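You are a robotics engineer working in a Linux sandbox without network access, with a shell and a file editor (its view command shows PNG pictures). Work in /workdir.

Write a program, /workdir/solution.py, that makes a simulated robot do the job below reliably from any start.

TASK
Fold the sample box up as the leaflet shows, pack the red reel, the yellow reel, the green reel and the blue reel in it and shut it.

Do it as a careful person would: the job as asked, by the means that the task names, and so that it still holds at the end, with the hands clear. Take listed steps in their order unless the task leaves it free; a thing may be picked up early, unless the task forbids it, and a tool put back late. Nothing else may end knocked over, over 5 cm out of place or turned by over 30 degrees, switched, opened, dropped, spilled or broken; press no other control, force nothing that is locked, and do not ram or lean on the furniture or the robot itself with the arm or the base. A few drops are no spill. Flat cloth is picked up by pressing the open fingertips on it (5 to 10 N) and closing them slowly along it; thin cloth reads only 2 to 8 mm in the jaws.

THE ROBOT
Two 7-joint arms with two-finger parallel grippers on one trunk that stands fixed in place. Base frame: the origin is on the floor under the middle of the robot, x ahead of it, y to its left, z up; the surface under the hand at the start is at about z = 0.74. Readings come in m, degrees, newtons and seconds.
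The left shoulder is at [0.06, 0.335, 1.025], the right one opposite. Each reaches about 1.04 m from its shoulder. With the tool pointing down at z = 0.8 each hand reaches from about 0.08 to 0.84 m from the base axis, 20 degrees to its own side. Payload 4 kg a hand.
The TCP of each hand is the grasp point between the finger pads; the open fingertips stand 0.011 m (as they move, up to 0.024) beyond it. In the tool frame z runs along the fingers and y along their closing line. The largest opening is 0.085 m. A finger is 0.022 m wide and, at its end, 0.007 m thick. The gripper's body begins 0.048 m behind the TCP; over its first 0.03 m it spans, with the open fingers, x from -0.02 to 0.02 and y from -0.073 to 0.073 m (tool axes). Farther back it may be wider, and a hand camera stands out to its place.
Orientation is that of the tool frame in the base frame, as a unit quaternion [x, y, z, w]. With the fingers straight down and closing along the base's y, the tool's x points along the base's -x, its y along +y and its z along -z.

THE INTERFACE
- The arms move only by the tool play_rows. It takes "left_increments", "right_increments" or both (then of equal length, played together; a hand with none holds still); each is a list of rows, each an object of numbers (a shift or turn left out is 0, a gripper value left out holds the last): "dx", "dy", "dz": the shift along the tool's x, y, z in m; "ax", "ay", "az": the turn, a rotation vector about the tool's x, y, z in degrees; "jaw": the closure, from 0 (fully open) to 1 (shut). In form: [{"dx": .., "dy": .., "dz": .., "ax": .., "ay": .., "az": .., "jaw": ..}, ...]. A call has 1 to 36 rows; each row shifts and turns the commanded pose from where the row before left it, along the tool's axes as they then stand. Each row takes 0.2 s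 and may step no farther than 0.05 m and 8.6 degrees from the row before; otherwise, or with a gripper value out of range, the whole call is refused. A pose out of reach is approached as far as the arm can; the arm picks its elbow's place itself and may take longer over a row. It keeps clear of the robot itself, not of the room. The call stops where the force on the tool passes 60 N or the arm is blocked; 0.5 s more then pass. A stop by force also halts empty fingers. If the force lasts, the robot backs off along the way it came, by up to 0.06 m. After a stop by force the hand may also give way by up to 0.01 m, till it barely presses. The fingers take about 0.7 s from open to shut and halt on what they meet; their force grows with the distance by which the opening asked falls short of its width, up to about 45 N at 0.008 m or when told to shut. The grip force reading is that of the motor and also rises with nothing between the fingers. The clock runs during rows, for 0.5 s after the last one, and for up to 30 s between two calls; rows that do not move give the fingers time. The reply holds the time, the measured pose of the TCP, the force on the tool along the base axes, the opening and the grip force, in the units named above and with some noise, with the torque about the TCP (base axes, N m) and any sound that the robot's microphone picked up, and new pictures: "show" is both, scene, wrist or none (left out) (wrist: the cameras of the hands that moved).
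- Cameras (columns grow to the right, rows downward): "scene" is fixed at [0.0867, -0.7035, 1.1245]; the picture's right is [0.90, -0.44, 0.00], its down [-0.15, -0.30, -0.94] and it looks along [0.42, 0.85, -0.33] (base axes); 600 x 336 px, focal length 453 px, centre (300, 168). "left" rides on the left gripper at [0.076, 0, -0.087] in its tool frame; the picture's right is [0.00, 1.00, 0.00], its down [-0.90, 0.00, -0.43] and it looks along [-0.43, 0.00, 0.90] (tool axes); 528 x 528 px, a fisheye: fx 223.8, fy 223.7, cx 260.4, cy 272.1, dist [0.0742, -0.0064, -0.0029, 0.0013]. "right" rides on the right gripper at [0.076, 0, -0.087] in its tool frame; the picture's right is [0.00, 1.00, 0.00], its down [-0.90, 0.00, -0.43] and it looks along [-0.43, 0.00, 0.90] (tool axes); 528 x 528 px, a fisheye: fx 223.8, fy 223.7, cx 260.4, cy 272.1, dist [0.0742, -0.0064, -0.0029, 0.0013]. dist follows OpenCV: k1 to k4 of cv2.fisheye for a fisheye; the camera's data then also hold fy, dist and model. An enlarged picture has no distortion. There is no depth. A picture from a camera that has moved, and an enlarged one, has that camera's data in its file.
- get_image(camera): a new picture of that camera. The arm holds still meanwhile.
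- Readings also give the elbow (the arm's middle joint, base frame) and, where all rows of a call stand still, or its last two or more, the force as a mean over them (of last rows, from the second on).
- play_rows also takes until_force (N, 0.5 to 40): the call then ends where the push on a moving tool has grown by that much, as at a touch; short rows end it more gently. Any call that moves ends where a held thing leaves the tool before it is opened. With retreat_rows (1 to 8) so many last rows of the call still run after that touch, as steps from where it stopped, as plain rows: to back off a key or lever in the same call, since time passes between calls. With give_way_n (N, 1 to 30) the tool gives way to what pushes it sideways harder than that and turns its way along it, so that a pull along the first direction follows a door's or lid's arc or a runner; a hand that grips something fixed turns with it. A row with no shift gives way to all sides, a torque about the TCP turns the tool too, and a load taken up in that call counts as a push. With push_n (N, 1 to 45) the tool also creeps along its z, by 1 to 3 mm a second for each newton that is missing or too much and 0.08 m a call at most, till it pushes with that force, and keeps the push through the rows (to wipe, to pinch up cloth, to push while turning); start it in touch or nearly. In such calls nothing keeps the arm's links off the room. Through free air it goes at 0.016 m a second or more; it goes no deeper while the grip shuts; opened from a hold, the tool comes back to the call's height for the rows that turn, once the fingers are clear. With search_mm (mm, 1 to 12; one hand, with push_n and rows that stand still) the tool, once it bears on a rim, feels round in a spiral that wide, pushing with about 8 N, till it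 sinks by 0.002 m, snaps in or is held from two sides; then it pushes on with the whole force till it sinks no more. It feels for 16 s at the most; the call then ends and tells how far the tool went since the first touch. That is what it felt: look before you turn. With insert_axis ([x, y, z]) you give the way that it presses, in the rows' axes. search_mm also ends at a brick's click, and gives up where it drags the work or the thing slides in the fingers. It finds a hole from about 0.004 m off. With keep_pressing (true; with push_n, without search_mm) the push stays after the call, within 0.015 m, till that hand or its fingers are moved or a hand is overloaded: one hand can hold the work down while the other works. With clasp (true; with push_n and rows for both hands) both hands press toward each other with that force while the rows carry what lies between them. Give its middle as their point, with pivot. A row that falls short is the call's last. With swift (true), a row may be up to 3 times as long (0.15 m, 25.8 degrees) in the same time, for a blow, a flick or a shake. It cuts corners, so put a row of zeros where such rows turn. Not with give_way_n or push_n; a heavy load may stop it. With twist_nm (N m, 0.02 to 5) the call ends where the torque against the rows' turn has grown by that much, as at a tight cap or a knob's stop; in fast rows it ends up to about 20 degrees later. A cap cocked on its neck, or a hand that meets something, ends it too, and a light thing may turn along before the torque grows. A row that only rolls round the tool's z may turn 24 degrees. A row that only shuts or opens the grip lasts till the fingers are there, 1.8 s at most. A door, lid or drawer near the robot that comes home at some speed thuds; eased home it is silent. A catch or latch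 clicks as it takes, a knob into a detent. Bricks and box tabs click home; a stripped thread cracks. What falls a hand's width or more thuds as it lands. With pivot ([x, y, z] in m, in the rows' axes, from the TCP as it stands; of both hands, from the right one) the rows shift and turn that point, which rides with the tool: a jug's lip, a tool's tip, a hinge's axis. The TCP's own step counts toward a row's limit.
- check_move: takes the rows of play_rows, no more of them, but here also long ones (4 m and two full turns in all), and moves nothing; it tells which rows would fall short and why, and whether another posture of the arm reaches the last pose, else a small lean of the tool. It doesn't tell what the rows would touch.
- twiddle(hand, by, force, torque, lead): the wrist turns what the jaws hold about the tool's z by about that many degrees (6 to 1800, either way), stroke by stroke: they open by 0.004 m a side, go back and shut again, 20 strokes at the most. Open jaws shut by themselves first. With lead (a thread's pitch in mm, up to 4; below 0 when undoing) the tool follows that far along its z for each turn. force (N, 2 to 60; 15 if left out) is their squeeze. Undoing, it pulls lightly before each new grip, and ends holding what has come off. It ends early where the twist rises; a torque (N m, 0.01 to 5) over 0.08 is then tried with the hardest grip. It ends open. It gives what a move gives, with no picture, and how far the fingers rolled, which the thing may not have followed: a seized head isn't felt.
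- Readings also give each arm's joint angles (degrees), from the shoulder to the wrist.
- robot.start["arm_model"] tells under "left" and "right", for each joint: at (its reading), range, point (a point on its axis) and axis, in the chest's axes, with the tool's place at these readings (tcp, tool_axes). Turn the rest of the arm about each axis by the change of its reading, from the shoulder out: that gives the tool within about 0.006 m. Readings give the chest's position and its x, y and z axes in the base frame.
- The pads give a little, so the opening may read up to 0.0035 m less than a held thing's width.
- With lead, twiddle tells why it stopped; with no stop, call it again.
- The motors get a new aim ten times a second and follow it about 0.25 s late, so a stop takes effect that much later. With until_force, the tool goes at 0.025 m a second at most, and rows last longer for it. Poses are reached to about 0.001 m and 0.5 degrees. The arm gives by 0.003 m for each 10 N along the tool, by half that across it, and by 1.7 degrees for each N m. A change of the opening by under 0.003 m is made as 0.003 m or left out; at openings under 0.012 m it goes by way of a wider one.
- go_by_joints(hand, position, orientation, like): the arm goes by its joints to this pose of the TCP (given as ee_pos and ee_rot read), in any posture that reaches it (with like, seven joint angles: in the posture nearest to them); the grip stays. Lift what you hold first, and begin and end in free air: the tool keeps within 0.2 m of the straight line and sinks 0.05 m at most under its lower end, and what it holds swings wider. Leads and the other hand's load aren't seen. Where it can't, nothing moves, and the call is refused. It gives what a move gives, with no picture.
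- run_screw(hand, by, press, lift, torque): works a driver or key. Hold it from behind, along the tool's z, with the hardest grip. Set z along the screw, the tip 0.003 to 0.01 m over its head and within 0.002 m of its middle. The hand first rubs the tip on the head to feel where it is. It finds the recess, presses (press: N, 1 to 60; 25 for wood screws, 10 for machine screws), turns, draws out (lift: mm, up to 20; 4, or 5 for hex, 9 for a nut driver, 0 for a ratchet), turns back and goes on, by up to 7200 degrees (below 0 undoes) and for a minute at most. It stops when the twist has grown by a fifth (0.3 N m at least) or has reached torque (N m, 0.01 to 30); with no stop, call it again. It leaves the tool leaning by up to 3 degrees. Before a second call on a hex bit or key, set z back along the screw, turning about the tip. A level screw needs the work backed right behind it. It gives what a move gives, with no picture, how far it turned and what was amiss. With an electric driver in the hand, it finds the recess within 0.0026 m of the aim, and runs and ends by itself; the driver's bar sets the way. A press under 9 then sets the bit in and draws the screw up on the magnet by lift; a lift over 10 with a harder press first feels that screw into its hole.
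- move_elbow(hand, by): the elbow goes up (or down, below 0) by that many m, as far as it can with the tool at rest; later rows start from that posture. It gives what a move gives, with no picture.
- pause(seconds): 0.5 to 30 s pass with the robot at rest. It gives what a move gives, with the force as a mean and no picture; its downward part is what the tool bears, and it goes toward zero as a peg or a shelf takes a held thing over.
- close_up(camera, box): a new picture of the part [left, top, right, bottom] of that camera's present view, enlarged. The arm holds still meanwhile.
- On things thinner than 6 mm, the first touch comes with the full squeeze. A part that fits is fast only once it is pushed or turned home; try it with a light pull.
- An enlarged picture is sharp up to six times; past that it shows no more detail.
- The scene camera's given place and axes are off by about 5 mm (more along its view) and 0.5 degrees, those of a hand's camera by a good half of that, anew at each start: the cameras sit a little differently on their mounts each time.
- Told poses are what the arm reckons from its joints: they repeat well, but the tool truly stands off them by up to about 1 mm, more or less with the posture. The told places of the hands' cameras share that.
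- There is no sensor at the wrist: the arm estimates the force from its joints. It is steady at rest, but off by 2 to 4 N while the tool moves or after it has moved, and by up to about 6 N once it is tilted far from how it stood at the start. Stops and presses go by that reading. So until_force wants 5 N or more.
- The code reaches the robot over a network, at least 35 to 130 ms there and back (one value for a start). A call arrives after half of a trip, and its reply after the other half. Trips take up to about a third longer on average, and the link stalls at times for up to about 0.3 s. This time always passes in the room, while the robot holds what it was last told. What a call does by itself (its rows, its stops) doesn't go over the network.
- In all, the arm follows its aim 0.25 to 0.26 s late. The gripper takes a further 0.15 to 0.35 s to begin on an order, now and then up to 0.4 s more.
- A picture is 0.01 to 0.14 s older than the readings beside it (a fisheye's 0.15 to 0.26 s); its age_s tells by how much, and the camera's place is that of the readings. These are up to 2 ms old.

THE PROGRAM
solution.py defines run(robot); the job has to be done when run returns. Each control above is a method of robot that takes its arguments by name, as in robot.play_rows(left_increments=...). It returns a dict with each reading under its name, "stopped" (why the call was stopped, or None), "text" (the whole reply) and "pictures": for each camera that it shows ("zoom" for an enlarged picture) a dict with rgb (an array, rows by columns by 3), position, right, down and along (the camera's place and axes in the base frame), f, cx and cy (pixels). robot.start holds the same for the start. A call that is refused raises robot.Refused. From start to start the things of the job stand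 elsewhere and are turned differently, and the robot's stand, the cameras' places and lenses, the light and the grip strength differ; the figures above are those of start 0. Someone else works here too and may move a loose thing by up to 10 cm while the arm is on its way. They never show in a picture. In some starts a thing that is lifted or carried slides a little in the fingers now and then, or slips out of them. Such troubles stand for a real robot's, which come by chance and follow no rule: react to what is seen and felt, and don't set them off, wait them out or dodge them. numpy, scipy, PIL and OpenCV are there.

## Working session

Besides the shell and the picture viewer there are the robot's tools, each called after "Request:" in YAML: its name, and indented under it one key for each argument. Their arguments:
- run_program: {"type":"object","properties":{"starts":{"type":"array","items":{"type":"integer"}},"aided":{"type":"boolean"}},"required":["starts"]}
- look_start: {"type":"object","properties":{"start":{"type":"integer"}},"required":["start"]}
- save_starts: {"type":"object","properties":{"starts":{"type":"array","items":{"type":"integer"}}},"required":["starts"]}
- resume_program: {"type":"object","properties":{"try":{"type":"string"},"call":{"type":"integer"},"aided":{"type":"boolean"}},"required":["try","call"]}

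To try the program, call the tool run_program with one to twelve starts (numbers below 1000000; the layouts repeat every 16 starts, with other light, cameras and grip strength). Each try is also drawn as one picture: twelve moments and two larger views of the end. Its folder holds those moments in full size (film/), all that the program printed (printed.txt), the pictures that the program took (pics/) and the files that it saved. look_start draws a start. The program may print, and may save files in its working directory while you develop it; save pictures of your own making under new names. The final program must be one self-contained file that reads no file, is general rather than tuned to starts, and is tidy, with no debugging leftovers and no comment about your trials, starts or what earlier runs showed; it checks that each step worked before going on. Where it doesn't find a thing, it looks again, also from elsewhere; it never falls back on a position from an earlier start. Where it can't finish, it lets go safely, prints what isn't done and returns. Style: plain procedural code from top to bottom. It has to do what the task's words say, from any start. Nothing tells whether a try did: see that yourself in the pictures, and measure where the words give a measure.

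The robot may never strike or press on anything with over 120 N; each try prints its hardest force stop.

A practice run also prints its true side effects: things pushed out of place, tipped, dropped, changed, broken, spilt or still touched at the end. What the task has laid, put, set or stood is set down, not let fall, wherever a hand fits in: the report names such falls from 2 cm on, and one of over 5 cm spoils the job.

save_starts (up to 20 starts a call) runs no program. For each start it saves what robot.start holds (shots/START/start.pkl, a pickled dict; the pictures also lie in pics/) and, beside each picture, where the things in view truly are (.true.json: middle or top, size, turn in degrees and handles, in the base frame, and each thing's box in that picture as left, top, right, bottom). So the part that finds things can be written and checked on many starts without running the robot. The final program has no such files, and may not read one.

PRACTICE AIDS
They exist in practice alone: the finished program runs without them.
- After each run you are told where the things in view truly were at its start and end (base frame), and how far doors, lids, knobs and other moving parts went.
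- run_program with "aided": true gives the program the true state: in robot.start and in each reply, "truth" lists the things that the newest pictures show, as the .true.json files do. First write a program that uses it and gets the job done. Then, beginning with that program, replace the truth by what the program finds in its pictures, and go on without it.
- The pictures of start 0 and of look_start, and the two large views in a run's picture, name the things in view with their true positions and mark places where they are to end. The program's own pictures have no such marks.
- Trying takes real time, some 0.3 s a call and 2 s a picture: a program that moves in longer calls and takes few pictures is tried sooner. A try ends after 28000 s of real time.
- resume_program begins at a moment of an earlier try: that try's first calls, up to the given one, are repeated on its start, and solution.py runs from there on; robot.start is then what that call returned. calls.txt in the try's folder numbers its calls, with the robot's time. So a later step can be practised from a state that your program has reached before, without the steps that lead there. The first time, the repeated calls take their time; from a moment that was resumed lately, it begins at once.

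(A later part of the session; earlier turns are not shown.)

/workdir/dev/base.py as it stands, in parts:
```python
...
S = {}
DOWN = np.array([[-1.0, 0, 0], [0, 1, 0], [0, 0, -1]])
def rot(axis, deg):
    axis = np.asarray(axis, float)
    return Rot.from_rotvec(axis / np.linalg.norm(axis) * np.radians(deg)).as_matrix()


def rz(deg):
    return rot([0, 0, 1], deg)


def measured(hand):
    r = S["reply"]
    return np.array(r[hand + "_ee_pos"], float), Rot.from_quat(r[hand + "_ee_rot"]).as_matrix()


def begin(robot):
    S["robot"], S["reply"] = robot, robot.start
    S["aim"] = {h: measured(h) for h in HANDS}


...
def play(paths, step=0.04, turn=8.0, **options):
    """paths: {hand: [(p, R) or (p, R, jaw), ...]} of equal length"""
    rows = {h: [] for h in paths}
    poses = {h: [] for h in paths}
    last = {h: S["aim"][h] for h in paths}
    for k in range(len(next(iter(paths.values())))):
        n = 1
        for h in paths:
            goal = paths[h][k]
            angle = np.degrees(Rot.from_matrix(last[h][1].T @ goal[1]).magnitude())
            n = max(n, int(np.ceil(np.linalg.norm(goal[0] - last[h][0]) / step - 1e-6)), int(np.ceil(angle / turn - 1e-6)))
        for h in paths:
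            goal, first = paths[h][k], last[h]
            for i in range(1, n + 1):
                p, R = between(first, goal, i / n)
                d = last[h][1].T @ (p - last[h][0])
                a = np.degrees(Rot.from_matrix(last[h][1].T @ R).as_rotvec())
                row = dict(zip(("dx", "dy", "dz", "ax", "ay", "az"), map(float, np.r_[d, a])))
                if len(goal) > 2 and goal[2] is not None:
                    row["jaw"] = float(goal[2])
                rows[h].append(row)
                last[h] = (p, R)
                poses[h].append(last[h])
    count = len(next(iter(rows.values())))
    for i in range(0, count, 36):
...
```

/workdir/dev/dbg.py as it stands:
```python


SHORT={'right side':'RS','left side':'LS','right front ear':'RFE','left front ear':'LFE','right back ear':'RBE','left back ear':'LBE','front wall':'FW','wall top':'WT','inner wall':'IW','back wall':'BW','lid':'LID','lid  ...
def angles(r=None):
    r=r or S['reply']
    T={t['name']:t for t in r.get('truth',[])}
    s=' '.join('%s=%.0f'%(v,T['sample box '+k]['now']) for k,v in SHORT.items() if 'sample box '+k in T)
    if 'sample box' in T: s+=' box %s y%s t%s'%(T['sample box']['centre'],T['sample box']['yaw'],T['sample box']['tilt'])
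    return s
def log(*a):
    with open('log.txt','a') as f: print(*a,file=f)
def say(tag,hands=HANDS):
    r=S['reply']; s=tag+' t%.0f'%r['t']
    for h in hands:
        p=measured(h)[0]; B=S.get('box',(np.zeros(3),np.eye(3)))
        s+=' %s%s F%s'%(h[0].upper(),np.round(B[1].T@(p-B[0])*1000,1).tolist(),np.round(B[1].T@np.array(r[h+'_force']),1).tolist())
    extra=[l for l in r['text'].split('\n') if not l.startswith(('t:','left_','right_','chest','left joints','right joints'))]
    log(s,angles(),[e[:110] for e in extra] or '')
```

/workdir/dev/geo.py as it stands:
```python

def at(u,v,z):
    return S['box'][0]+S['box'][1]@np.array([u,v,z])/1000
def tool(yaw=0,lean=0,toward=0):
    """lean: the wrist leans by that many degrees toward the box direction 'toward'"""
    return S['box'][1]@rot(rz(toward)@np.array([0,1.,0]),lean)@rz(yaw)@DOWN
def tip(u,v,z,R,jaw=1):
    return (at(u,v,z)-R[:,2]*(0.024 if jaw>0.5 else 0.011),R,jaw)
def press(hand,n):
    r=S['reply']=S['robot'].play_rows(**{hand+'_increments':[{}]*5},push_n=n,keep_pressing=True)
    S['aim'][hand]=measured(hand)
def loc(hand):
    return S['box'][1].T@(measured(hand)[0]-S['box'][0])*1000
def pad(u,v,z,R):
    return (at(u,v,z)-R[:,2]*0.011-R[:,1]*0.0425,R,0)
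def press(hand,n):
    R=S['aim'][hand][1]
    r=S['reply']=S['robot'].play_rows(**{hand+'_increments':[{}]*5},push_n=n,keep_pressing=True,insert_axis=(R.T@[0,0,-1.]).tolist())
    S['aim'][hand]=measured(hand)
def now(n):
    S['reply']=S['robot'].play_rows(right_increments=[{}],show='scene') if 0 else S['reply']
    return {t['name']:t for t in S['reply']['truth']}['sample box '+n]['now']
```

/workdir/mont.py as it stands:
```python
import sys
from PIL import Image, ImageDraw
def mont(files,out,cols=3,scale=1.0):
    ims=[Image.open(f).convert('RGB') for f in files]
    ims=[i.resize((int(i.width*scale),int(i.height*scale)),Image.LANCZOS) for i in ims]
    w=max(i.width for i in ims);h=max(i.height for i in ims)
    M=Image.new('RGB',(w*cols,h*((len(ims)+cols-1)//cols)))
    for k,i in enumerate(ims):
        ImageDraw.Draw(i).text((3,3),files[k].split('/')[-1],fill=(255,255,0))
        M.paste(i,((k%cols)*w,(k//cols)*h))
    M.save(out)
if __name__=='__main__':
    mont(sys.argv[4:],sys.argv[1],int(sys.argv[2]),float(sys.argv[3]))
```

```bash
cd /workdir; ./lg
```

```text
a130 t58 R[75.5, -54.9, 51.5] F[4.8, -0.5, 2.9] RS=126 box [0.368, 0.012, 0.741] y-9.0 t0 
  rel t61 RS=64 box [0.368, 0.012, 0.741] y-9.0 t0 
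a145 t63 R[70.6, -54.7, 47.7] F[4.6, -2.1, 4.2] RS=135 RFE=-1 RBE=-1 box [0.368, 0.012, 0.741] y-9.0 t0 
  rel t66 RS=70 RFE=-1 RBE=-1 box [0.368, 0.012, 0.741] y-9.0 t0 
a160 t68 R[68.4, -54.4, 45.3] F[7.1, -4.0, 14.1] RS=140 RFE=-10 RBE=-9 box [0.368, 0.012, 0.741] y-9.0 t0 
  rel t71 RS=76 RFE=-1 RBE=-1 box [0.368, 0.012, 0.741] y-9.0 t0 
a175 t73 R[67.3, -54.5, 43.2] F[3.1, -5.0, 27.4] RS=144 RFE=-18 RBE=-18 box [0.368, 0.012, 0.741] y-9.0 t0 
  rel t76 RS=80 RFE=-9 RBE=-9 box [0.368, 0.012, 0.741] y-9.0 t0 
a185 t79 R[66.7, -53.6, 40.6] F[3.2, -5.8, 32.5] RS=148 RFE=-31 RBE=-31 box [0.368, 0.012, 0.741] y-9.0 t0 
  rel t82 RS=84 RFE=-20 RBE=-20 box [0.368, 0.012, 0.741] y-9.0 t0 
  rel t83 RS=84 RFE=-20 RBE=-20 box [0.368, 0.012, 0.741] y-9.0 t0 
```

```bash
cd /workdir
cat >> dev/geo.py <<'E'
def hold(hand,u,v,R,n=40):
    play({hand:[tip(u,v,70,R,0),tip(u,v,9,R,0)]})
    play({hand:[tip(u,v,-10,R,0)]},until_force=8,step=0.003)
    press(hand,n)
def box_truth():
    T={t['name']:t for t in S['reply']['truth']}
    if 'sample box' not in T: return
    c=np.array(T['sample box']['centre']); c[2]=0.74
    S['box']=(c,rz(T['sample box']['yaw']))
E
cat > dev/e2.py <<'E'

def run(robot):
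    begin(robot)
    S['box']=(np.array([0.371,0.014,0.74]),rz(-7.9))
    RL=tool(0,15,180); RR=tool(-180)
    play({'left':[tip(-50,150,200,tool(0),0)]*2,'right':[tip(150,-150,200,tool(-90)),tip(150,-50,150,RR)]})
    hold('left',-50,0,RL,45); say('hold',['left'])
    for I,lean in ((12,0),(16,0),(16,-8),(16,8),(22,0)):
        RR=tool(-180,lean,0); dz=abs(np.sin(np.radians(lean)))*11
        play({'right':[tip(152,0,20,RR),tip(152,0,dz-0.7,RR)]}); say('low',['right'])
        path=[tip(146-I*k/4,0,dz-0.7-k*0.3,RR) for k in range(5)]
        play({'right':path}); say('edge',['right'])
        path=[]
        for a in (3,8,15,22,28):
            a=np.radians(a)
            path.append(tip(86.5+11+48.5*np.cos(a)-I,0,dz+48.5*np.sin(a)-2,RR))
        play({'right':path}); say('arc I%d l%d'%(I,lean),['right'])
        if now('right side')>20: break
    play({'right':[tip(152,0,25,RR)]},show='both'); say('rel')
    log(S['reply']['text'])
E
cat dev/base.py dev/dbg.py dev/geo.py dev/e2.py > solution.py
```

```text
(no output)
```

Request:
run_program:
  starts: [7]
  aided: true

```text
start 7: the program ran to its end; ended at 17 s after 8 calls; force stops 0; side effects: sample box is still touched; picture: runs/013_start7/film.png
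truly, at the start (base frame, m): sample box middle [0.371, 0.014, 0.741], turned -8.0 degrees; red reel middle [0.618, 0.178, 0.751], turned 93.0 degrees; sample box inside top [0.372, 0.016, 0.743], turned -8.0 degrees; yellow reel middle [0.621, 0.096, 0.751], turned -72.0 degrees; green reel middle [0.604, -0.005, 0.751], turned 173.0 degrees; blue reel middle [0.554, -0.167, 0.751], turned -87.0 degrees; sample box right lid wing middle [0.502, 0.227, 0.741], turned to 0.0 degrees (shut 90.0, open 0.0); sample box right back ear middle [0.497, 0.113, 0.741], turned to 0.0 degrees (shut 90.0, open 0.0); sample box lid middle [0.402, 0.238, 0.741], turned to 0.0 degrees (shut 90.0, open 0.0); sample box back wall middle [0.387, 0.129, 0.741], turned to -0.0 degrees (shut 90.0, open 0.0); sample box lid flap middle [0.417, 0.343, 0.741], turned to 0.0 degrees (shut 90.0, open 0.0); sample box right side middle [0.481, -0.001, 0.741], turned to 0.0 degrees (shut 90.0, open 0.0); sample box left lid wing middle [0.303, 0.255, 0.741], turned to 0.0 degrees (shut 90.0, open 0.0); sample box left back ear middle [0.278, 0.143, 0.741], turned to 0.0 degrees (shut 90.0, open 0.0); sample box right front ear middle [0.465, -0.118, 0.741], turned to -0.0 degrees (shut 90.0, open 0.0); alcohol bottle middle [0.325, -0.345, 0.783], turned -90.0 degrees
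truly, at the end (base frame, m): sample box middle [0.371, 0.014, 0.741], turned -8.0 degrees; red reel middle [0.618, 0.178, 0.751], turned 93.0 degrees; sample box inside top [0.371, 0.015, 0.743], turned -8.0 degrees; yellow reel middle [0.621, 0.096, 0.751], turned -72.0 degrees; green reel middle [0.604, -0.005, 0.751], turned 173.0 degrees; blue reel middle [0.554, -0.167, 0.751], turned -87.0 degrees; sample box left side middle [0.261, 0.029, 0.741], turned to 0.2 degrees (shut 90.0, open 0.0); sample box right side middle [0.48, -0.002, 0.745], turned to 8.6 degrees (shut 90.0, open 0.0); sample box back wall middle [0.387, 0.128, 0.741], turned to 0.2 degrees (shut 90.0, open 0.0); sample box front wall middle [0.355, -0.101, 0.742], turned to 0.0 degrees (shut 90.0, open 0.0); sample box left back ear middle [0.278, 0.143, 0.742], turned to 0.2 degrees (shut 90.0, open 0.0); sample box right back ear middle [0.496, 0.112, 0.745], turned to 0.1 degrees (shut 90.0, open 0.0); sample box left front ear middle [0.245, -0.087, 0.742], turned to 0.0 degrees (shut 90.0, open 0.0); sample box right front ear middle [0.464, -0.118, 0.745], turned to -0.0 degrees (shut 90.0, open 0.0); sample box wall top middle [0.351, -0.128, 0.742], turned to -0.0 degrees (shut 90.0, open 0.0); sample box inner wall middle [0.347, -0.155, 0.742], turned to -0.0 degrees (shut 90.0, open 0.0)
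truly, parts that move: sample box right lid wing turns from 90 (shut) to 0 (open) degrees: 0 at the start, 0 to 0 on the way, 0 at the end; sample box right back ear turns from 90 (shut) to 0 (open) degrees: 0 at the start, 0 to 0.1 on the way, 0.1 at the end; sample box lid turns from 90 (shut) to 0 (open) degrees: 0 at the start, 0 to 0 on the way, 0 at the end; sample box back wall turns from 90 (shut) to 0 (open) degrees: -0 at the start, -0 to 0.2 on the way, 0.2 at the end; sample box lid flap turns from 90 (shut) to 0 (open) degrees: 0 at the start, 0 to 0 on the way, 0 at the end; sample box right side turns from 90 (shut) to 0 (open) degrees: 0 at the start, 0 to 29 on the way, 8.6 at the end; sample box left lid wing turns from 90 (shut) to 0 (open) degrees: 0 at the start, 0 to 0 on the way, 0 at the end; sample box left back ear turns from 90 (shut) to 0 (open) degrees: 0 at the start, 0 to 0.2 on the way, 0.2 at the end
```

```bash
cd /workdir; ./lg | grep -v -E "^(left|right)_(ee|force|mom|grip|fing)|chest"
```

```text
hold t11 L[-53.0, 0.6, 15.3] F[-2.1, 4.8, 47.4] box [0.371, 0.014, 0.741] y-8.0 t0 
low t12 R[151.3, 0.9, 23.9] F[-1.5, -2.6, 3.3] box [0.371, 0.014, 0.741] y-8.0 t0 
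edge t14 R[144.8, -0.5, 24.6] F[15.9, 1.1, 1.2] box [0.371, 0.014, 0.741] y-8.0 t0 
arc I12 l0 t15 R[138.7, -0.9, 47.7] F[14.5, 0.7, 2.9] RS=29 box [0.371, 0.014, 0.741] y-8.0 t0 
rel t17 L[-53.3, 0.4, 15.3] F[-2.1, 4.4, 45.5] R[151.5, 0.0, 48.4] F[-0.3, -1.7, 0.6] RS=9 box [0.371, 0.014, 0.741] y-8.0 t0 
t: 16.9
left_still pressing with: 45
left_joint angles: [49.3, 39.2, -13.1, 125.4, 73.4, 20.8, 58.9]
left_elbow: [0.2371, 0.133, 1.352]
right_joint angles: [30.2, 50.2, -8.4, 79.4, 8.0, 51.1, -48.4]
right_elbow: [0.342, -0.1732, 1.2948]
right joints allow a turn about the tool's z of: [160.0, -260.0]
```

```bash
cd /workdir; cat > dev/fold.py <<'E'

def unit(deg):
    return np.array([np.cos(np.radians(deg)),np.sin(np.radians(deg))])
def flap_tip(hinge,out,s,z,R):
    """closed tip whose leading face stands s beyond the hinge point, in direction out"""
    p=np.array(hinge)+unit(out)*(s+11)
    return tip(p[0],p[1],z,R)
def crack(hand,hinge,out,L,R,I=12,top=30):
    play({hand:[flap_tip(hinge,out,L+6,70,R),flap_tip(hinge,out,L+6,12,R),flap_tip(hinge,out,L+6,-0.7,R)]})
    path=[flap_tip(hinge,out,L-I*k/4,-0.7-k*0.3,R) for k in range(5)]
    for a in np.array((0.1,0.27,0.5,0.75,1))*top:
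        c,s=unit(a)
        path.append(flap_tip(hinge,out,L*c-I,L*s-2,R))
    play({hand:path}); say('crack',[hand])
    play({hand:[flap_tip(hinge,out,L+6,L*s,R),flap_tip(hinge,out,L+6,0.3,R)]}); say(' rel',[])
def fold(hand,hinge,out,L,R,peak,r=33):
    path=[flap_tip(hinge,out,L-1,0.3,R),flap_tip(hinge,out,L-5,0.3,R)]
    for a in list(range(15,91,10)):
        c,s=unit(a)
        path.append(flap_tip(hinge,out,L*c+1.5*s-np.interp(a,[15,50,80],[8,6,3]),min(1.5+L*s-1.5*c-np.interp(a,[15,50,80],[7,8,14]),r+1.5),R))
    for a in np.linspace(95,peak,6):
        c,s=unit(a)
        path.append(flap_tip(hinge,out,r*c+(1.5-3.5)*s,1.5+r*s-(1.5-1.5)*c,R))
    play({hand:path+path[-1:]}); say('fold%d'%peak,[hand])
    play({hand:[flap_tip(hinge,out,-5,L,R),flap_tip(hinge,out,20,L+25,R)]}); say(' rel',[])
def up(hand,z=90):
    p,R=S['aim'][hand]
    play({hand:[(np.array([p[0],p[1],0.74+z/1000+0.024]),R)]})
def ear(hand,su,sv,R,peak,side=75):
    c,s=unit(side); h=30
    hu=86.5+h*c/s
    def pt(a,z=h,r=38):
        c,s=unit(a)
        along=np.array([-s,c]); normal=np.array([c,s])
        p=np.array([hu,88.3])+along*r+normal*1.5+np.sign(normal)*[11,7]*np.minimum(1,np.abs(normal)*4)
        return tip(su*p[0],sv*p[1],z,R)
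    play({hand:[pt(-20,80),pt(-20)]+[pt(a) for a in np.linspace(0,peak,14)]+[pt(peak)]}); say('ear%d'%peak,[hand])
    play({hand:[pt(peak-20),pt(peak-20,80)]}); say(' rel',[])
E
cat > dev/e2.py <<'E'

def run(robot):
    begin(robot)
    S['box']=(np.array([0.371,0.014,0.74]),rz(-7.9))
    RL=tool(0); RR=tool(-180)
    play({'left':[tip(-50,150,200,tool(0),0)]*2,'right':[tip(150,-150,200,tool(-90)),tip(150,-50,150,RR)]})
    hold('left',-50,0,tool(0,15,180),45)
    crack('right',(86.5,0),0,48.5,RR)
    fold('right',(86.5,0),0,48.5,RR,138)
    up('left')
    play({'left':[tip(-150,0,90,RL)]})
    hold('right',50,0,tool(-180,10,0),45)
    crack('left',(-86.5,0),180,48.5,RL)
    fold('left',(-86.5,0),180,48.5,RL,138)
    ear('left',-1,1,RL,130)
    ear('left',-1,-1,RL,145)
    up('right')
    play({'right':[tip(120,0,90,RR)]})
    hold('left',-50,0,tool(0,10,180),20)
    ear('right',1,1,RR,155)
    ear('right',1,-1,RR,160)
    play({'right':[tip(100,-100,120,RR)]},show='both'); say('end')
E
cat dev/base.py dev/dbg.py dev/geo.py dev/fold.py dev/e2.py > solution.py
```

```text
(no output)
```

Request:
run_program:
  starts: [7]
  aided: true

```text
start 7: the program ran to its end; ended at 73 s after 33 calls; force stops 1, the hardest at 62 N; side effects: sample box is still touched; picture: runs/014_start7/film.png
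truly, at the start (base frame, m): sample box middle [0.371, 0.014, 0.741], turned -8.0 degrees; red reel middle [0.618, 0.178, 0.751], turned 93.0 degrees; sample box inside top [0.372, 0.016, 0.743], turned -8.0 degrees; yellow reel middle [0.621, 0.096, 0.751], turned -72.0 degrees; green reel middle [0.604, -0.005, 0.751], turned 173.0 degrees; blue reel middle [0.554, -0.167, 0.751], turned -87.0 degrees; sample box right lid wing middle [0.502, 0.227, 0.741], turned to 0.0 degrees (shut 90.0, open 0.0); sample box right back ear middle [0.497, 0.113, 0.741], turned to 0.0 degrees (shut 90.0, open 0.0); sample box lid middle [0.402, 0.238, 0.741], turned to 0.0 degrees (shut 90.0, open 0.0); sample box back wall middle [0.387, 0.129, 0.741], turned to -0.0 degrees (shut 90.0, open 0.0); sample box lid flap middle [0.417, 0.343, 0.741], turned to 0.0 degrees (shut 90.0, open 0.0); sample box right side middle [0.481, -0.001, 0.741], turned to 0.0 degrees (shut 90.0, open 0.0); sample box left lid wing middle [0.303, 0.255, 0.741], turned to 0.0 degrees (shut 90.0, open 0.0); sample box left back ear middle [0.278, 0.143, 0.741], turned to 0.0 degrees (shut 90.0, open 0.0); sample box right front ear middle [0.465, -0.118, 0.741], turned to -0.0 degrees (shut 90.0, open 0.0); alcohol bottle middle [0.325, -0.345, 0.783], turned -90.0 degrees
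truly, at the end (base frame, m): sample box middle [0.385, 0.013, 0.741], turned -8.0 degrees; red reel middle [0.618, 0.178, 0.751], turned 93.0 degrees; sample box inside top [0.385, 0.015, 0.743], turned -8.0 degrees; yellow reel middle [0.621, 0.096, 0.751], turned -72.0 degrees; green reel middle [0.604, -0.005, 0.751], turned 173.0 degrees; blue reel middle [0.554, -0.167, 0.751], turned -87.0 degrees; sample box left side middle [0.275, 0.028, 0.741], turned to 0.1 degrees (shut 90.0, open 0.0); sample box left front ear middle [0.259, -0.088, 0.742], turned to 0.0 degrees (shut 90.0, open 0.0); sample box right front ear middle [0.47, -0.117, 0.76], turned to -1.5 degrees (shut 90.0, open 0.0); sample box left back ear middle [0.291, 0.142, 0.742], turned to 0.2 degrees (shut 90.0, open 0.0); sample box front wall middle [0.369, -0.102, 0.742], turned to 0.2 degrees (shut 90.0, open 0.0); sample box back wall middle [0.401, 0.128, 0.742], turned to 0.1 degrees (shut 90.0, open 0.0); sample box wall top middle [0.365, -0.129, 0.742], turned to -0.0 degrees (shut 90.0, open 0.0); sample box right side middle [0.485, -0.001, 0.761], turned to 52.4 degrees (shut 90.0, open 0.0); sample box inner wall middle [0.362, -0.156, 0.742], turned to -0.0 degrees (shut 90.0, open 0.0); sample box right back ear middle [0.501, 0.113, 0.76], turned to -0.8 degrees (shut 90.0, open 0.0)
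truly, parts that move: sample box right lid wing turns from 90 (shut) to 0 (open) degrees: 0 at the start, 0 to 0 on the way, 0 at the end; sample box right back ear turns from 90 (shut) to 0 (open) degrees: 0 at the start, -0.9 to 0.1 on the way, -0.8 at the end; sample box lid turns from 90 (shut) to 0 (open) degrees: 0 at the start, -0.2 to 0 on the way, -0.2 at the end; sample box back wall turns from 90 (shut) to 0 (open) degrees: -0 at the start, -0 to 0.2 on the way, 0.1 at the end; sample box lid flap turns from 90 (shut) to 0 (open) degrees: 0 at the start, 0 to 0 on the way, 0 at the end; sample box right side turns from 90 (shut) to 0 (open) degrees: 0 at the start, 0 to 134.7 on the way, 52.4 at the end; sample box left lid wing turns from 90 (shut) to 0 (open) degrees: 0 at the start, 0 to 0 on the way, 0 at the end; sample box left back ear turns from 90 (shut) to 0 (open) degrees: 0 at the start, 0 to 0.3 on the way, 0.2 at the end
```

```bash
cd /workdir; ./lg; d=$(ls -d runs/* | tail -1); python3 mont.py pics/a.png 3 1 $(ls $d/pics/*.png | tail -3)
```

```text
crack t15 R[124.1, 1.1, 43.6] F[-1.3, -0.3, -1.3] RS=7 box [0.371, 0.014, 0.741] y-8.0 t0 
 rel t16 RS=7 box [0.371, 0.014, 0.741] y-8.0 t0 
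fold138 t20 R[74.0, -0.0, 50.8] F[4.5, -1.9, 5.0] RS=135 RFE=-1 RBE=-1 box [0.371, 0.014, 0.741] y-8.0 t0 
 rel t21 RS=68 RFE=-1 RBE=-1 box [0.371, 0.014, 0.741] y-8.0 t0 
crack t31 L[-152.2, 0.1, 23.9] F[-2.5, 0.7, 6.0] RS=68 RFE=-1 RBE=-1 box [0.371, 0.014, 0.741] y-8.0 t0 ['stops so far: 1, the hardest at 62 N', 'stopped in row 5 (left hand): the force on the tool passed its limit at 62 N (the readings are from after the ']
 rel t32 RS=68 RFE=-1 RBE=-1 box [0.371, 0.014, 0.741] y-8.0 t0 ['stops so far: 1, the hardest at 62 N']
fold138 t36 L[-70.4, 0.1, 46.8] F[-1.4, 0.7, 2.3] RS=68 RFE=-1 RBE=-1 box [0.385, 0.013, 0.741] y-8.0 t0 ['stops so far: 1, the hardest at 62 N']
 rel t37 RS=68 RFE=-1 RBE=-1 box [0.385, 0.013, 0.741] y-8.0 t0 ['stops so far: 1, the hardest at 62 N']
ear130 t41 L[-52.5, 71.8, 53.1] F[-0.9, 2.6, 2.9] RS=68 RFE=-1 RBE=-1 box [0.385, 0.013, 0.741] y-8.0 t0 ['stops so far: 1, the hardest at 62 N']
 rel t42 RS=68 RFE=-1 RBE=-1 box [0.385, 0.013, 0.741] y-8.0 t0 ['stops so far: 1, the hardest at 62 N']
ear145 t48 L[-59.1, -65.4, 53.6] F[0.3, -1.1, 2.2] RS=68 RFE=-1 RBE=-1 box [0.385, 0.013, 0.741] y-8.0 t0 ['stops so far: 1, the hardest at 62 N']
 rel t51 RS=68 RFE=-1 RBE=-1 box [0.385, 0.013, 0.741] y-8.0 t0 ['stops so far: 1, the hardest at 62 N']
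ear155 t63 R[67.4, 61.5, 52.6] F[-1.9, -0.9, 2.5] RS=52 RBE=-1 box [0.385, 0.013, 0.741] y-8.0 t0 ['stops so far: 1, the hardest at 62 N']
 rel t64 RS=52 RBE=-1 box [0.385, 0.013, 0.741] y-8.0 t0 ['stops so far: 1, the hardest at 62 N']
ear160 t69 R[71.0, -60.0, 53.6] F[-1.2, -1.2, 1.1] RS=52 RFE=-2 RBE=-1 box [0.385, 0.013, 0.741] y-8.0 t0 ['stops so far: 1, the hardest at 62 N']
 rel t71 RS=52 RFE=-2 RBE=-1 box [0.385, 0.013, 0.741] y-8.0 t0 ['stops so far: 1, the hardest at 62 N']
end t73 L[-51.2, -0.9, 15.0] F[-1.8, 1.1, 19.4] R[101.1, -98.9, 143.8] F[-0.2, 1.0, 2.1] RS=52 RFE=-2 RBE=-1 box [0.385, 0.013, 0.741] y-8.0 t0 ['stops so far: 1, the hardest at 62 N']
```

View /workdir/pics/a.png

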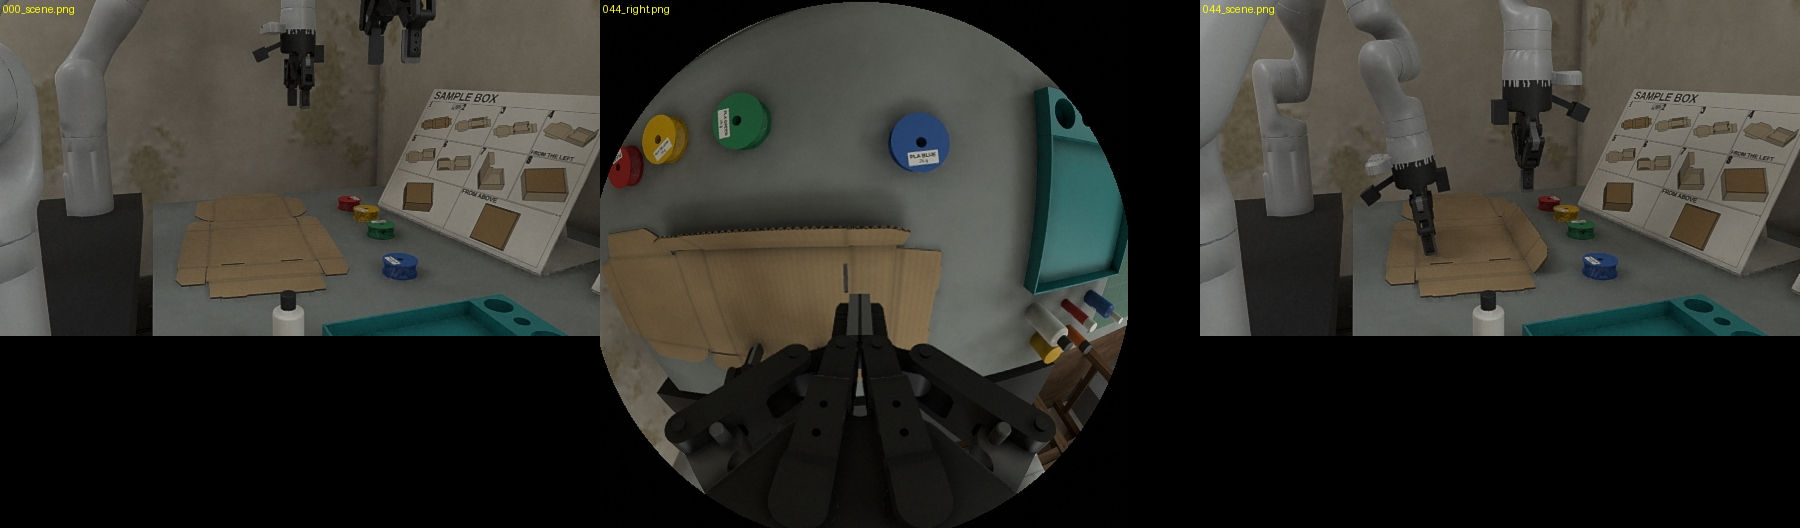

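```bash
cd /workdir; grep -n "" runs/014_start7/calls.txt | sed -n 14,30p | tr '\n' ';'; cat > dev/e2.py <<'E'

def run(robot):
    begin(robot)
    S['box']=(np.array([0.371,0.014,0.74]),rz(-7.9))
    RL=tool(0); RR=tool(-180)
    play({'left':[tip(-50,150,200,tool(0)),tip(-150,0,90,RL)],'right':[tip(150,-150,200,tool(-90)),tip(150,-50,150,RR)]})
    hold('right',50,0,tool(-180,10,0),45); say('hold')
    log(S['reply']['left_joint angles'])
    h,o,L=(-86.5,0),180,48.5
    play({'left':[flap_tip(h,o,L+6,8,RL)]})
    play({'left':[flap_tip(h,o,L+6,-8,RL)]},until_force=6,step=0.002); say('table',['left'])
    z=loc('left')[2]-24
    for k in (-3,0,2,4,6,8):
        r=play({'left':[flap_tip(h,o,L-k,z,RL)]},step=0.002); say('k%d'%k,['left'])
        if np.linalg.norm(r['left_force'])>25: break
    play({'left':[flap_tip(h,o,L+2,z,RL)]},step=0.002); say('off',['left'])
    ax=(RL.T@S['box'][1]@[1,0,0.]).tolist()
    play({'left':[flap_tip(h,o,L+2,z,RL)]*2+[flap_tip(h,o,L+2,z+k,RL) for k in (2,5,9,14,19,24)]},push_n=14,insert_axis=ax); say('pushlift',['left'])
    log(S['reply']['text'])
E
cat dev/base.py dev/dbg.py dev/geo.py dev/fold.py dev/e2.py > solution.py
```

```text
14:14 27.9 s play_rows;15:15 29.2 s play_rows;16:16 30.8 s play_rows;17:17 31.8 s play_rows;18:18 35.7 s play_rows;19:19 36.7 s play_rows;20:20 41.3 s play_rows;21:21 42.5 s play_rows;22:22 47.7 s play_rows;23:23 50.9 s play_rows;24:24 52.1 s play_rows;25:25 53.6 s play_rows;26:26 55.0 s play_rows;27:27 56.4 s play_rows;28:28 58.0 s play_rows;29:29 62.6 s play_rows;30:30 64.0 s play_rows;
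```

Request:
run_program:
  starts: [7]
  aided: true

```text
start 7: the program ran to its end; ended at 24 s after 14 calls; force stops 0; side effects: sample box is still touched; picture: runs/015_start7/film.png
truly, at the start (base frame, m): sample box middle [0.371, 0.014, 0.741], turned -8.0 degrees; red reel middle [0.618, 0.178, 0.751], turned 93.0 degrees; sample box inside top [0.372, 0.016, 0.743], turned -8.0 degrees; yellow reel middle [0.621, 0.096, 0.751], turned -72.0 degrees; green reel middle [0.604, -0.005, 0.751], turned 173.0 degrees; blue reel middle [0.554, -0.167, 0.751], turned -87.0 degrees; sample box right lid wing middle [0.502, 0.227, 0.741], turned to 0.0 degrees (shut 90.0, open 0.0); sample box right back ear middle [0.497, 0.113, 0.741], turned to 0.0 degrees (shut 90.0, open 0.0); sample box lid middle [0.402, 0.238, 0.741], turned to 0.0 degrees (shut 90.0, open 0.0); sample box back wall middle [0.387, 0.129, 0.741], turned to -0.0 degrees (shut 90.0, open 0.0); sample box lid flap middle [0.417, 0.343, 0.741], turned to 0.0 degrees (shut 90.0, open 0.0); sample box right side middle [0.481, -0.001, 0.741], turned to 0.0 degrees (shut 90.0, open 0.0); sample box left lid wing middle [0.303, 0.255, 0.741], turned to 0.0 degrees (shut 90.0, open 0.0); sample box left back ear middle [0.278, 0.143, 0.741], turned to 0.0 degrees (shut 90.0, open 0.0); sample box right front ear middle [0.465, -0.118, 0.741], turned to -0.0 degrees (shut 90.0, open 0.0); alcohol bottle middle [0.325, -0.345, 0.783], turned -90.0 degrees
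truly, at the end (base frame, m): sample box middle [0.374, 0.015, 0.741], turned -8.0 degrees; red reel middle [0.618, 0.178, 0.751], turned 93.0 degrees; sample box inside top [0.374, 0.017, 0.743], turned -8.0 degrees; yellow reel middle [0.621, 0.096, 0.751], turned -72.0 degrees; green reel middle [0.604, -0.005, 0.751], turned 173.0 degrees; blue reel middle [0.554, -0.167, 0.751], turned -87.0 degrees; sample box left side middle [0.264, 0.031, 0.742], turned to 0.0 degrees (shut 90.0, open 0.0); sample box right side middle [0.484, 0.0, 0.741], turned to 0.1 degrees (shut 90.0, open 0.0); sample box back wall middle [0.39, 0.13, 0.741], turned to 0.1 degrees (shut 90.0, open 0.0); sample box left front ear middle [0.248, -0.085, 0.742], turned to -0.0 degrees (shut 90.0, open 0.0); sample box left back ear middle [0.281, 0.145, 0.742], turned to 0.1 degrees (shut 90.0, open 0.0); sample box front wall middle [0.358, -0.099, 0.742], turned to 0.0 degrees (shut 90.0, open 0.0); sample box right back ear middle [0.5, 0.114, 0.742], turned to 0.1 degrees (shut 90.0, open 0.0); sample box right front ear middle [0.467, -0.117, 0.742], turned to 0.0 degrees (shut 90.0, open 0.0); sample box wall top middle [0.354, -0.127, 0.742], turned to -0.0 degrees (shut 90.0, open 0.0); sample box inner wall middle [0.35, -0.153, 0.742], turned to -0.0 degrees (shut 90.0, open 0.0)
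truly, parts that move: sample box right lid wing turns from 90 (shut) to 0 (open) degrees: 0 at the start, 0 to 0 on the way, 0 at the end; sample box right back ear turns from 90 (shut) to 0 (open) degrees: 0 at the start, 0 to 0.1 on the way, 0.1 at the end; sample box lid turns from 90 (shut) to 0 (open) degrees: 0 at the start, 0 to 0 on the way, 0 at the end; sample box back wall turns from 90 (shut) to 0 (open) degrees: -0 at the start, -0 to 0.1 on the way, 0.1 at the end; sample box lid flap turns from 90 (shut) to 0 (open) degrees: 0 at the start, 0 to 0 on the way, 0 at the end; sample box right side turns from 90 (shut) to 0 (open) degrees: 0 at the start, 0 to 0.1 on the way, 0.1 at the end; sample box left lid wing turns from 90 (shut) to 0 (open) degrees: 0 at the start, 0 to 0 on the way, 0 at the end; sample box left back ear turns from 90 (shut) to 0 (open) degrees: 0 at the start, 0 to 0.1 on the way, 0.1 at the end
```

```bash
cd /workdir; ./lg | grep -v -E "^(left|right)_(ee|force|mom|grip|fing)|chest"
```

```text
hold t10 L[-150.8, 0.1, 112.8] F[-0.2, 2.3, 2.1] R[51.2, 0.7, 14.5] F[-8.3, -8.8, 44.1] box [0.371, 0.014, 0.741] y-8.0 t0 
[28.8, 27.9, -42.9, 121.9, 29.2, 40.6, 96.8]
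table t14 L[-152.1, 0.3, 23.8] F[-0.8, -0.3, 2.6] box [0.372, 0.014, 0.741] y-8.0 t0 STOP6
k-3 t15 L[-149.2, 0.1, 23.9] F[-0.2, 1.3, 1.8] box [0.372, 0.014, 0.741] y-8.0 t0 
k0 t16 L[-146.3, 0.3, 24.1] F[-1.3, 0.7, 2.3] box [0.372, 0.014, 0.741] y-8.0 t0 
k2 t17 L[-144.6, -0.4, 23.9] F[-0.6, 1.3, 2.3] box [0.372, 0.014, 0.741] y-8.0 t0 
k4 t18 L[-144.4, -0.3, 23.9] F[-4.6, 0.8, 2.6] box [0.372, 0.014, 0.741] y-8.0 t0 
k6 t18 L[-144.3, -0.1, 23.9] F[-7.6, 1.2, 3.5] box [0.372, 0.014, 0.741] y-8.0 t0 
k8 t19 L[-143.8, 0.4, 24.1] F[-10.6, 2.0, 3.9] box [0.373, 0.014, 0.741] y-8.0 t0 
off t22 L[-147.9, -0.4, 23.9] F[0.4, -0.4, 4.0] box [0.373, 0.015, 0.741] y-8.0 t0 
pushlift t24 L[-133.7, 1.2, 47.1] F[-0.1, 0.6, 1.4] box [0.374, 0.015, 0.741] y-8.0 t0 
t: 23.7
left_joint angles: [34.2, 36.6, -33.6, 123.9, 40.3, 30.5, 89.6]
left_elbow: [0.269, 0.196, 1.3651]
right_still pressing with: 45
right_joint angles: [31.9, 50.9, -11.5, 88.2, 3.1, 47.7, -50.1]
right_elbow: [0.3391, -0.1621, 1.2909]
left joints allow a turn about the tool's z of: [110.0, -330.0]
```

```bash
cd /workdir; python3 - <<'E'
s=open('dev/dbg.py').read()
s=s.replace("'left joints','right joints'))","'left joints','right joints','stops so'))")
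open('dev/dbg.py','w').write(s)
s=open('dev/geo.py').read()
s+='''def up(hand,z=90):
    p,R=measured(hand); S['aim'][hand]=(p,R)
    play({hand:[(p+[0,0,0.03],R)]})
    d=S['aim'][hand][0]-measured(hand)[0]
    log('resync',np.round(d*1000,1))
    p,R=S['aim'][hand]=measured(hand)
    play({hand:[(np.array([p[0],p[1],0.74+z/1000+0.024]),R)]})
'''
open('dev/geo.py','w').write(s)
s=open('dev/fold.py').read()
a=s.index('def up(');b=s.index('def ear(')
open('dev/fold.py','w').write(s[:a]+s[b:])
E
cat > dev/e2.py <<'E'

def run(robot):
    begin(robot)
    S['box']=(np.array([0.371,0.014,0.74]),rz(-7.9))
    play({'left':[tip(0,250,250,tool(0))]*2,'right':[tip(0,-100,200,tool(-90)),tip(0,-40,100,tool(-90))]})
    for name,toward,hw in (('x',-90,11),('y',180,7)):
      for lean in (0,10,20,35,50):
        if name=='y' and lean==50: continue
        R=tool(-90,lean,toward); c,s=unit(lean)
        play({'right':[tip(0,-40,3+hw*s+6,R)]})
        play({'right':[tip(0,-40,3+hw*s-2,R)]*3},step=0.002)
        r=S['reply']; p,Rm=measured('right'); z=(p[2]-0.743)*1000
        l=np.degrees(np.arccos(-Rm[2,2])); c,s=unit(l)
        log(name,lean,'%.1f'%l,'tcp above card %.2f box model %.2f'%(z,24*c+hw*s),r['right_force'])
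        play({'right':[tip(0,-40,40,R)]})
    play({'right':[tip(0,-40,40,tool(-90))]})
    for j in (0,0.2,0.4,0.6,0.8,0.9,1):
        R=tool(-90); ext=0.024
        play({'right':[(at(0,-40,35),R,j)]*6})
        play({'right':[(at(0,-40,0),R,j)]},until_force=6,step=0.003)
        log('jaw',j,S['reply']['right_gripper_width'],'ext %.2f'%(loc('right')[2]-3),S['reply']['right_force'])
        play({'right':[(at(0,-40,35),R,j)]})
    hold('right',0,-40,tool(-90),45); say('hold',['right']); up('right')
E
cat dev/base.py dev/dbg.py dev/geo.py dev/fold.py dev/e2.py > solution.py
```

```text
(no output)
```

Request:
run_program:
  starts: [7]
  aided: true

```text
start 7: the program ran to its end; ended at 80 s after 55 calls; force stops 0; side effects: none; picture: runs/016_start7/film.png
truly, at the start (base frame, m): sample box middle [0.371, 0.014, 0.741], turned -8.0 degrees; red reel middle [0.618, 0.178, 0.751], turned 93.0 degrees; sample box inside top [0.372, 0.016, 0.743], turned -8.0 degrees; yellow reel middle [0.621, 0.096, 0.751], turned -72.0 degrees; green reel middle [0.604, -0.005, 0.751], turned 173.0 degrees; blue reel middle [0.554, -0.167, 0.751], turned -87.0 degrees; sample box right lid wing middle [0.502, 0.227, 0.741], turned to 0.0 degrees (shut 90.0, open 0.0); sample box right back ear middle [0.497, 0.113, 0.741], turned to 0.0 degrees (shut 90.0, open 0.0); sample box lid middle [0.402, 0.238, 0.741], turned to 0.0 degrees (shut 90.0, open 0.0); sample box back wall middle [0.387, 0.129, 0.741], turned to -0.0 degrees (shut 90.0, open 0.0); sample box lid flap middle [0.417, 0.343, 0.741], turned to 0.0 degrees (shut 90.0, open 0.0); sample box right side middle [0.481, -0.001, 0.741], turned to 0.0 degrees (shut 90.0, open 0.0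); sample box left lid wing middle [0.303, 0.255, 0.741], turned to 0.0 degrees (shut 90.0, open 0.0); sample box left back ear middle [0.278, 0.143, 0.741], turned to 0.0 degrees (shut 90.0, open 0.0); sample box right front ear middle [0.465, -0.118, 0.741], turned to -0.0 degrees (shut 90.0, open 0.0); alcohol bottle middle [0.325, -0.345, 0.783], turned -90.0 degrees
truly, at the end (base frame, m): sample box middle [0.371, 0.014, 0.741], turned -8.0 degrees; red reel middle [0.618, 0.178, 0.751], turned 93.0 degrees; sample box inside top [0.371, 0.016, 0.743], turned -8.0 degrees; yellow reel middle [0.621, 0.096, 0.751], turned -72.0 degrees; green reel middle [0.604, -0.005, 0.751], turned 173.0 degrees; blue reel middle [0.554, -0.167, 0.751], turned -87.0 degrees; sample box front wall middle [0.355, -0.101, 0.742], turned to 0.0 degrees (shut 90.0, open 0.0); sample box wall top middle [0.352, -0.128, 0.742], turned to -0.0 degrees (shut 90.0, open 0.0); sample box left side middle [0.262, 0.029, 0.742], turned to 0.0 degrees (shut 90.0, open 0.0); sample box right side middle [0.481, -0.001, 0.742], turned to 0.0 degrees (shut 90.0, open 0.0); sample box inner wall middle [0.348, -0.155, 0.742], turned to -0.0 degrees (shut 90.0, open 0.0); sample box left front ear middle [0.246, -0.087, 0.742], turned to 0.0 degrees (shut 90.0, open 0.0); sample box right front ear middle [0.465, -0.118, 0.742], turned to 0.0 degrees (shut 90.0, open 0.0); sample box back wall middle [0.387, 0.129, 0.742], turned to 0.0 degrees (shut 90.0, open 0.0); sample box left back ear middle [0.278, 0.143, 0.742], turned to 0.0 degrees (shut 90.0, open 0.0); sample box right back ear middle [0.496, 0.113, 0.742], turned to 0.0 degrees (shut 90.0, open 0.0)
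truly, parts that move: sample box right lid wing turns from 90 (shut) to 0 (open) degrees: 0 at the start, 0 to 0 on the way, 0 at the end; sample box right back ear turns from 90 (shut) to 0 (open) degrees: 0 at the start, 0 to 0 on the way, 0 at the end; sample box lid turns from 90 (shut) to 0 (open) degrees: 0 at the start, 0 to 0 on the way, 0 at the end; sample box back wall turns from 90 (shut) to 0 (open) degrees: -0 at the start, -0 to -0 on the way, 0 at the end; sample box lid flap turns from 90 (shut) to 0 (open) degrees: 0 at the start, 0 to 0 on the way, 0 at the end; sample box right side turns from 90 (shut) to 0 (open) degrees: 0 at the start, 0 to 0 on the way, 0 at the end; sample box left lid wing turns from 90 (shut) to 0 (open) degrees: 0 at the start, 0 to 0 on the way, 0 at the end; sample box left back ear turns from 90 (shut) to 0 (open) degrees: 0 at the start, 0 to 0 on the way, 0 at the end
```

```bash
cd /workdir; ./lg
```

```text
x 0 0.2 tcp above card 23.70 box model 24.03 [-1.6, -2.2, 7.0]
x 10 9.9 tcp above card 25.10 box model 25.54 [-0.6, -2.1, 7.4]
x 20 20.1 tcp above card 25.80 box model 26.32 [-1.5, -1.3, 5.5]
x 35 35.1 tcp above card 25.50 box model 25.96 [-1.0, -1.2, 4.5]
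x 50 49.8 tcp above card 23.70 box model 23.89 [-1.8, -0.4, 4.5]
y 0 0.2 tcp above card 23.70 box model 24.02 [-1.5, -1.5, 4.3]
y 10 10.0 tcp above card 23.90 box model 24.85 [0.4, -2.7, 4.2]
y 20 19.9 tcp above card 23.30 box model 24.95 [0.9, -0.4, 5.1]
y 35 34.7 tcp above card 22.30 box model 23.71 [0.4, -1.6, 2.8]
jaw 0 0.0851 ext 11.00 [0.9, -1.0, 4.0]
jaw 0.2 0.0678 ext 16.60 [-0.5, 0.6, 3.2]
jaw 0.4 0.0512 ext 20.40 [-2.0, 0.0, 2.1]
jaw 0.6 0.0339 ext 23.10 [-0.9, -0.8, 3.2]
jaw 0.8 0.0173 ext 24.20 [-0.8, -0.8, 2.7]
jaw 0.9 0.008 ext 24.10 [-1.2, -0.8, 2.5]
jaw 1 0.0 ext 23.80 [-1.3, -1.0, 1.7]
hold t78 R[-0.2, -39.6, 13.0] F[-5.9, -9.3, 45.0] box [0.371, 0.014, 0.741] y-8.0 t0 
resync [ 0.2  0.  20.5]
```

```bash
cd /workdir
python3 - <<'E'
s=open('dev/base.py').read()
s=s.replace('''        for h in paths:
            S["aim"][h] = measured(h) if r["stopped"] else poses[h][min(i + 36, count) - 1]
        if r["stopped"]:
            break
''','''        for h in paths:
            first, (p, R) = S["aim"][h][0], poses[h][min(i + 36, count) - 1]
            if r["stopped"] and "until_force" in options:
                line = (p - first) / np.linalg.norm(p - first)
                S["aim"][h] = (first + line * (line @ (measured(h)[0] - first)), R)
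            else:
                S["aim"][h] = measured(h) if r["stopped"] else (p, R)
        if r["stopped"]:
            break
''')
open('dev/base.py','w').write(s)
E
cat > dev/geo.py <<'E'

def at(u,v,z):
    return S['box'][0]+S['box'][1]@np.array([u,v,z])/1000
def tool(yaw=0,lean=0,toward=0):
    """lean: the wrist leans by that many degrees toward the box direction 'toward'"""
    return S['box'][1]@rot(rz(toward)@np.array([0,1.,0]),lean)@rz(yaw)@DOWN
def ext(w):
    return np.interp(w,[0,8,17,34,51,68,85],[24,24.3,24.3,23.2,20.5,16.7,11])/1000
def tip(u,v,z,R,w=0):
    return (at(u,v,z)-R[:,2]*ext(w),R,1-w/85)
def loc(hand):
    return S['box'][1].T@(measured(hand)[0]-S['box'][0])*1000
def force(hand):
    return np.array(S['reply'][hand+'_force'])
def now(n):
    return {t['name']:t for t in S['reply']['truth']}['sample box '+n]['now']
def shift(hand,d,**k):
    p,R=S['aim'][hand]
    return play({hand:[(p+d,R)]},**k)
def hold(hand,u,v,R,n=40,w=85,z=70):
    play({hand:[tip(u,v,z,R,w),tip(u,v,12,R,w)]})
    f0=force(hand)
    play({hand:[tip(u,v,-10,R,w)]},until_force=8,step=0.004)
    S['touch',hand]=S['aim'][hand]
    for k in (0.5,0.9,1):
        f=force(hand)-f0
        shift(hand,np.array([f[0]/1800,f[1]/1800,-(n*k-f[2])/2400]),step=0.005)
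def up(hand,z=90):
    p,R=S.pop(('touch',hand),S['aim'][hand])
    play({hand:[(p+[0,0,0.003],R),(np.array([p[0],p[1],0.74+z/1000+0.024]),R)]})
def box_truth():
    T={t['name']:t for t in S['reply']['truth']}
    if 'sample box' not in T: return
    c=np.array(T['sample box']['centre']); c[2]=0.74
    S['box']=(c,rz(T['sample box']['yaw']))
E
python3 - <<'E'
s=open('dev/fold.py').read()
a=s.index('def crack(');b=s.index('def fold(')
s=s[:a]+'''def crack(hand,hinge,out,L,R,I=12,arc=(15,35)):
    play({hand:[flap_tip(hinge,out,L+6,70,R),flap_tip(hinge,out,L+6,8,R),flap_tip(hinge,out,L+6,3,R),flap_tip(hinge,out,L+6,-0.7,R)]})
    path=[flap_tip(hinge,out,L-I*k/3,-0.7-k*0.3,R) for k in (0,1,2,3,3)]
    for a in arc:
        c,s=unit(a)
        path.append(flap_tip(hinge,out,(L-I)*c,(L-I*0.6)*s,R))
    play({hand:path}); say('crack I%d'%I,[hand])
    play({hand:[flap_tip(hinge,out,L+6,L*s,R)]}); say(' rel',[])
'''+s[b:]
open('dev/fold.py','w').write(s)
E
cat > dev/e2.py <<'E'

def run(robot):
    begin(robot)
    S['box']=(np.array([0.371,0.014,0.74]),rz(-7.9))
    RL=tool(0); RR=tool(-180)
    play({'left':[tip(-50,150,200,tool(0),85)]*2,'right':[tip(150,-150,200,tool(-90)),tip(150,-50,150,RR)]})
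    hold('left',-50,0,tool(0,10,180),45); say('hold',['left'])
    crack('right',(86.5,0),0,48.5,RR,12)
    up('left'); up('right')
    play({'left':[tip(-150,0,90,RL)]})
    hold('right',50,0,tool(-180,10,0),45); say('hold',['right'])
    crack('left',(-86.5,0),180,48.5,RL,17)
    up('left'); up('right')
    play({'left':[tip(-150,235,90,RL)]})
    hold('right',50,235,tool(-180,10,0),45); say('hold',['right'])
    crack('left',(-82,235),180,42,RL,12,(10,22,35))
    up('left'); up('right')
    play({'right':[tip(150,235,90,RR)]})
    hold('left',-50,235,tool(0,10,180),45); say('hold',['left'])
    crack('right',(82,235),0,42,RR,17,(10,22,35))
    up('left'); up('right')
    play({'left':[tip(0,350,150,tool(90)),tip(0,350,150,tool(180)),tip(0,370,150,tool(270))]})
    hold('right',0,195,tool(-180),45); say('hold',['right'])
    crack('left',(0,312.6),90,42,tool(270),17,(35,))
    log(S['reply']['left_joint angles'],S['reply']['right_joint angles'])
    up('left'); up('right')
E
cat dev/base.py dev/dbg.py dev/geo.py dev/fold.py dev/e2.py > solution.py
```

```text
(no output)
```

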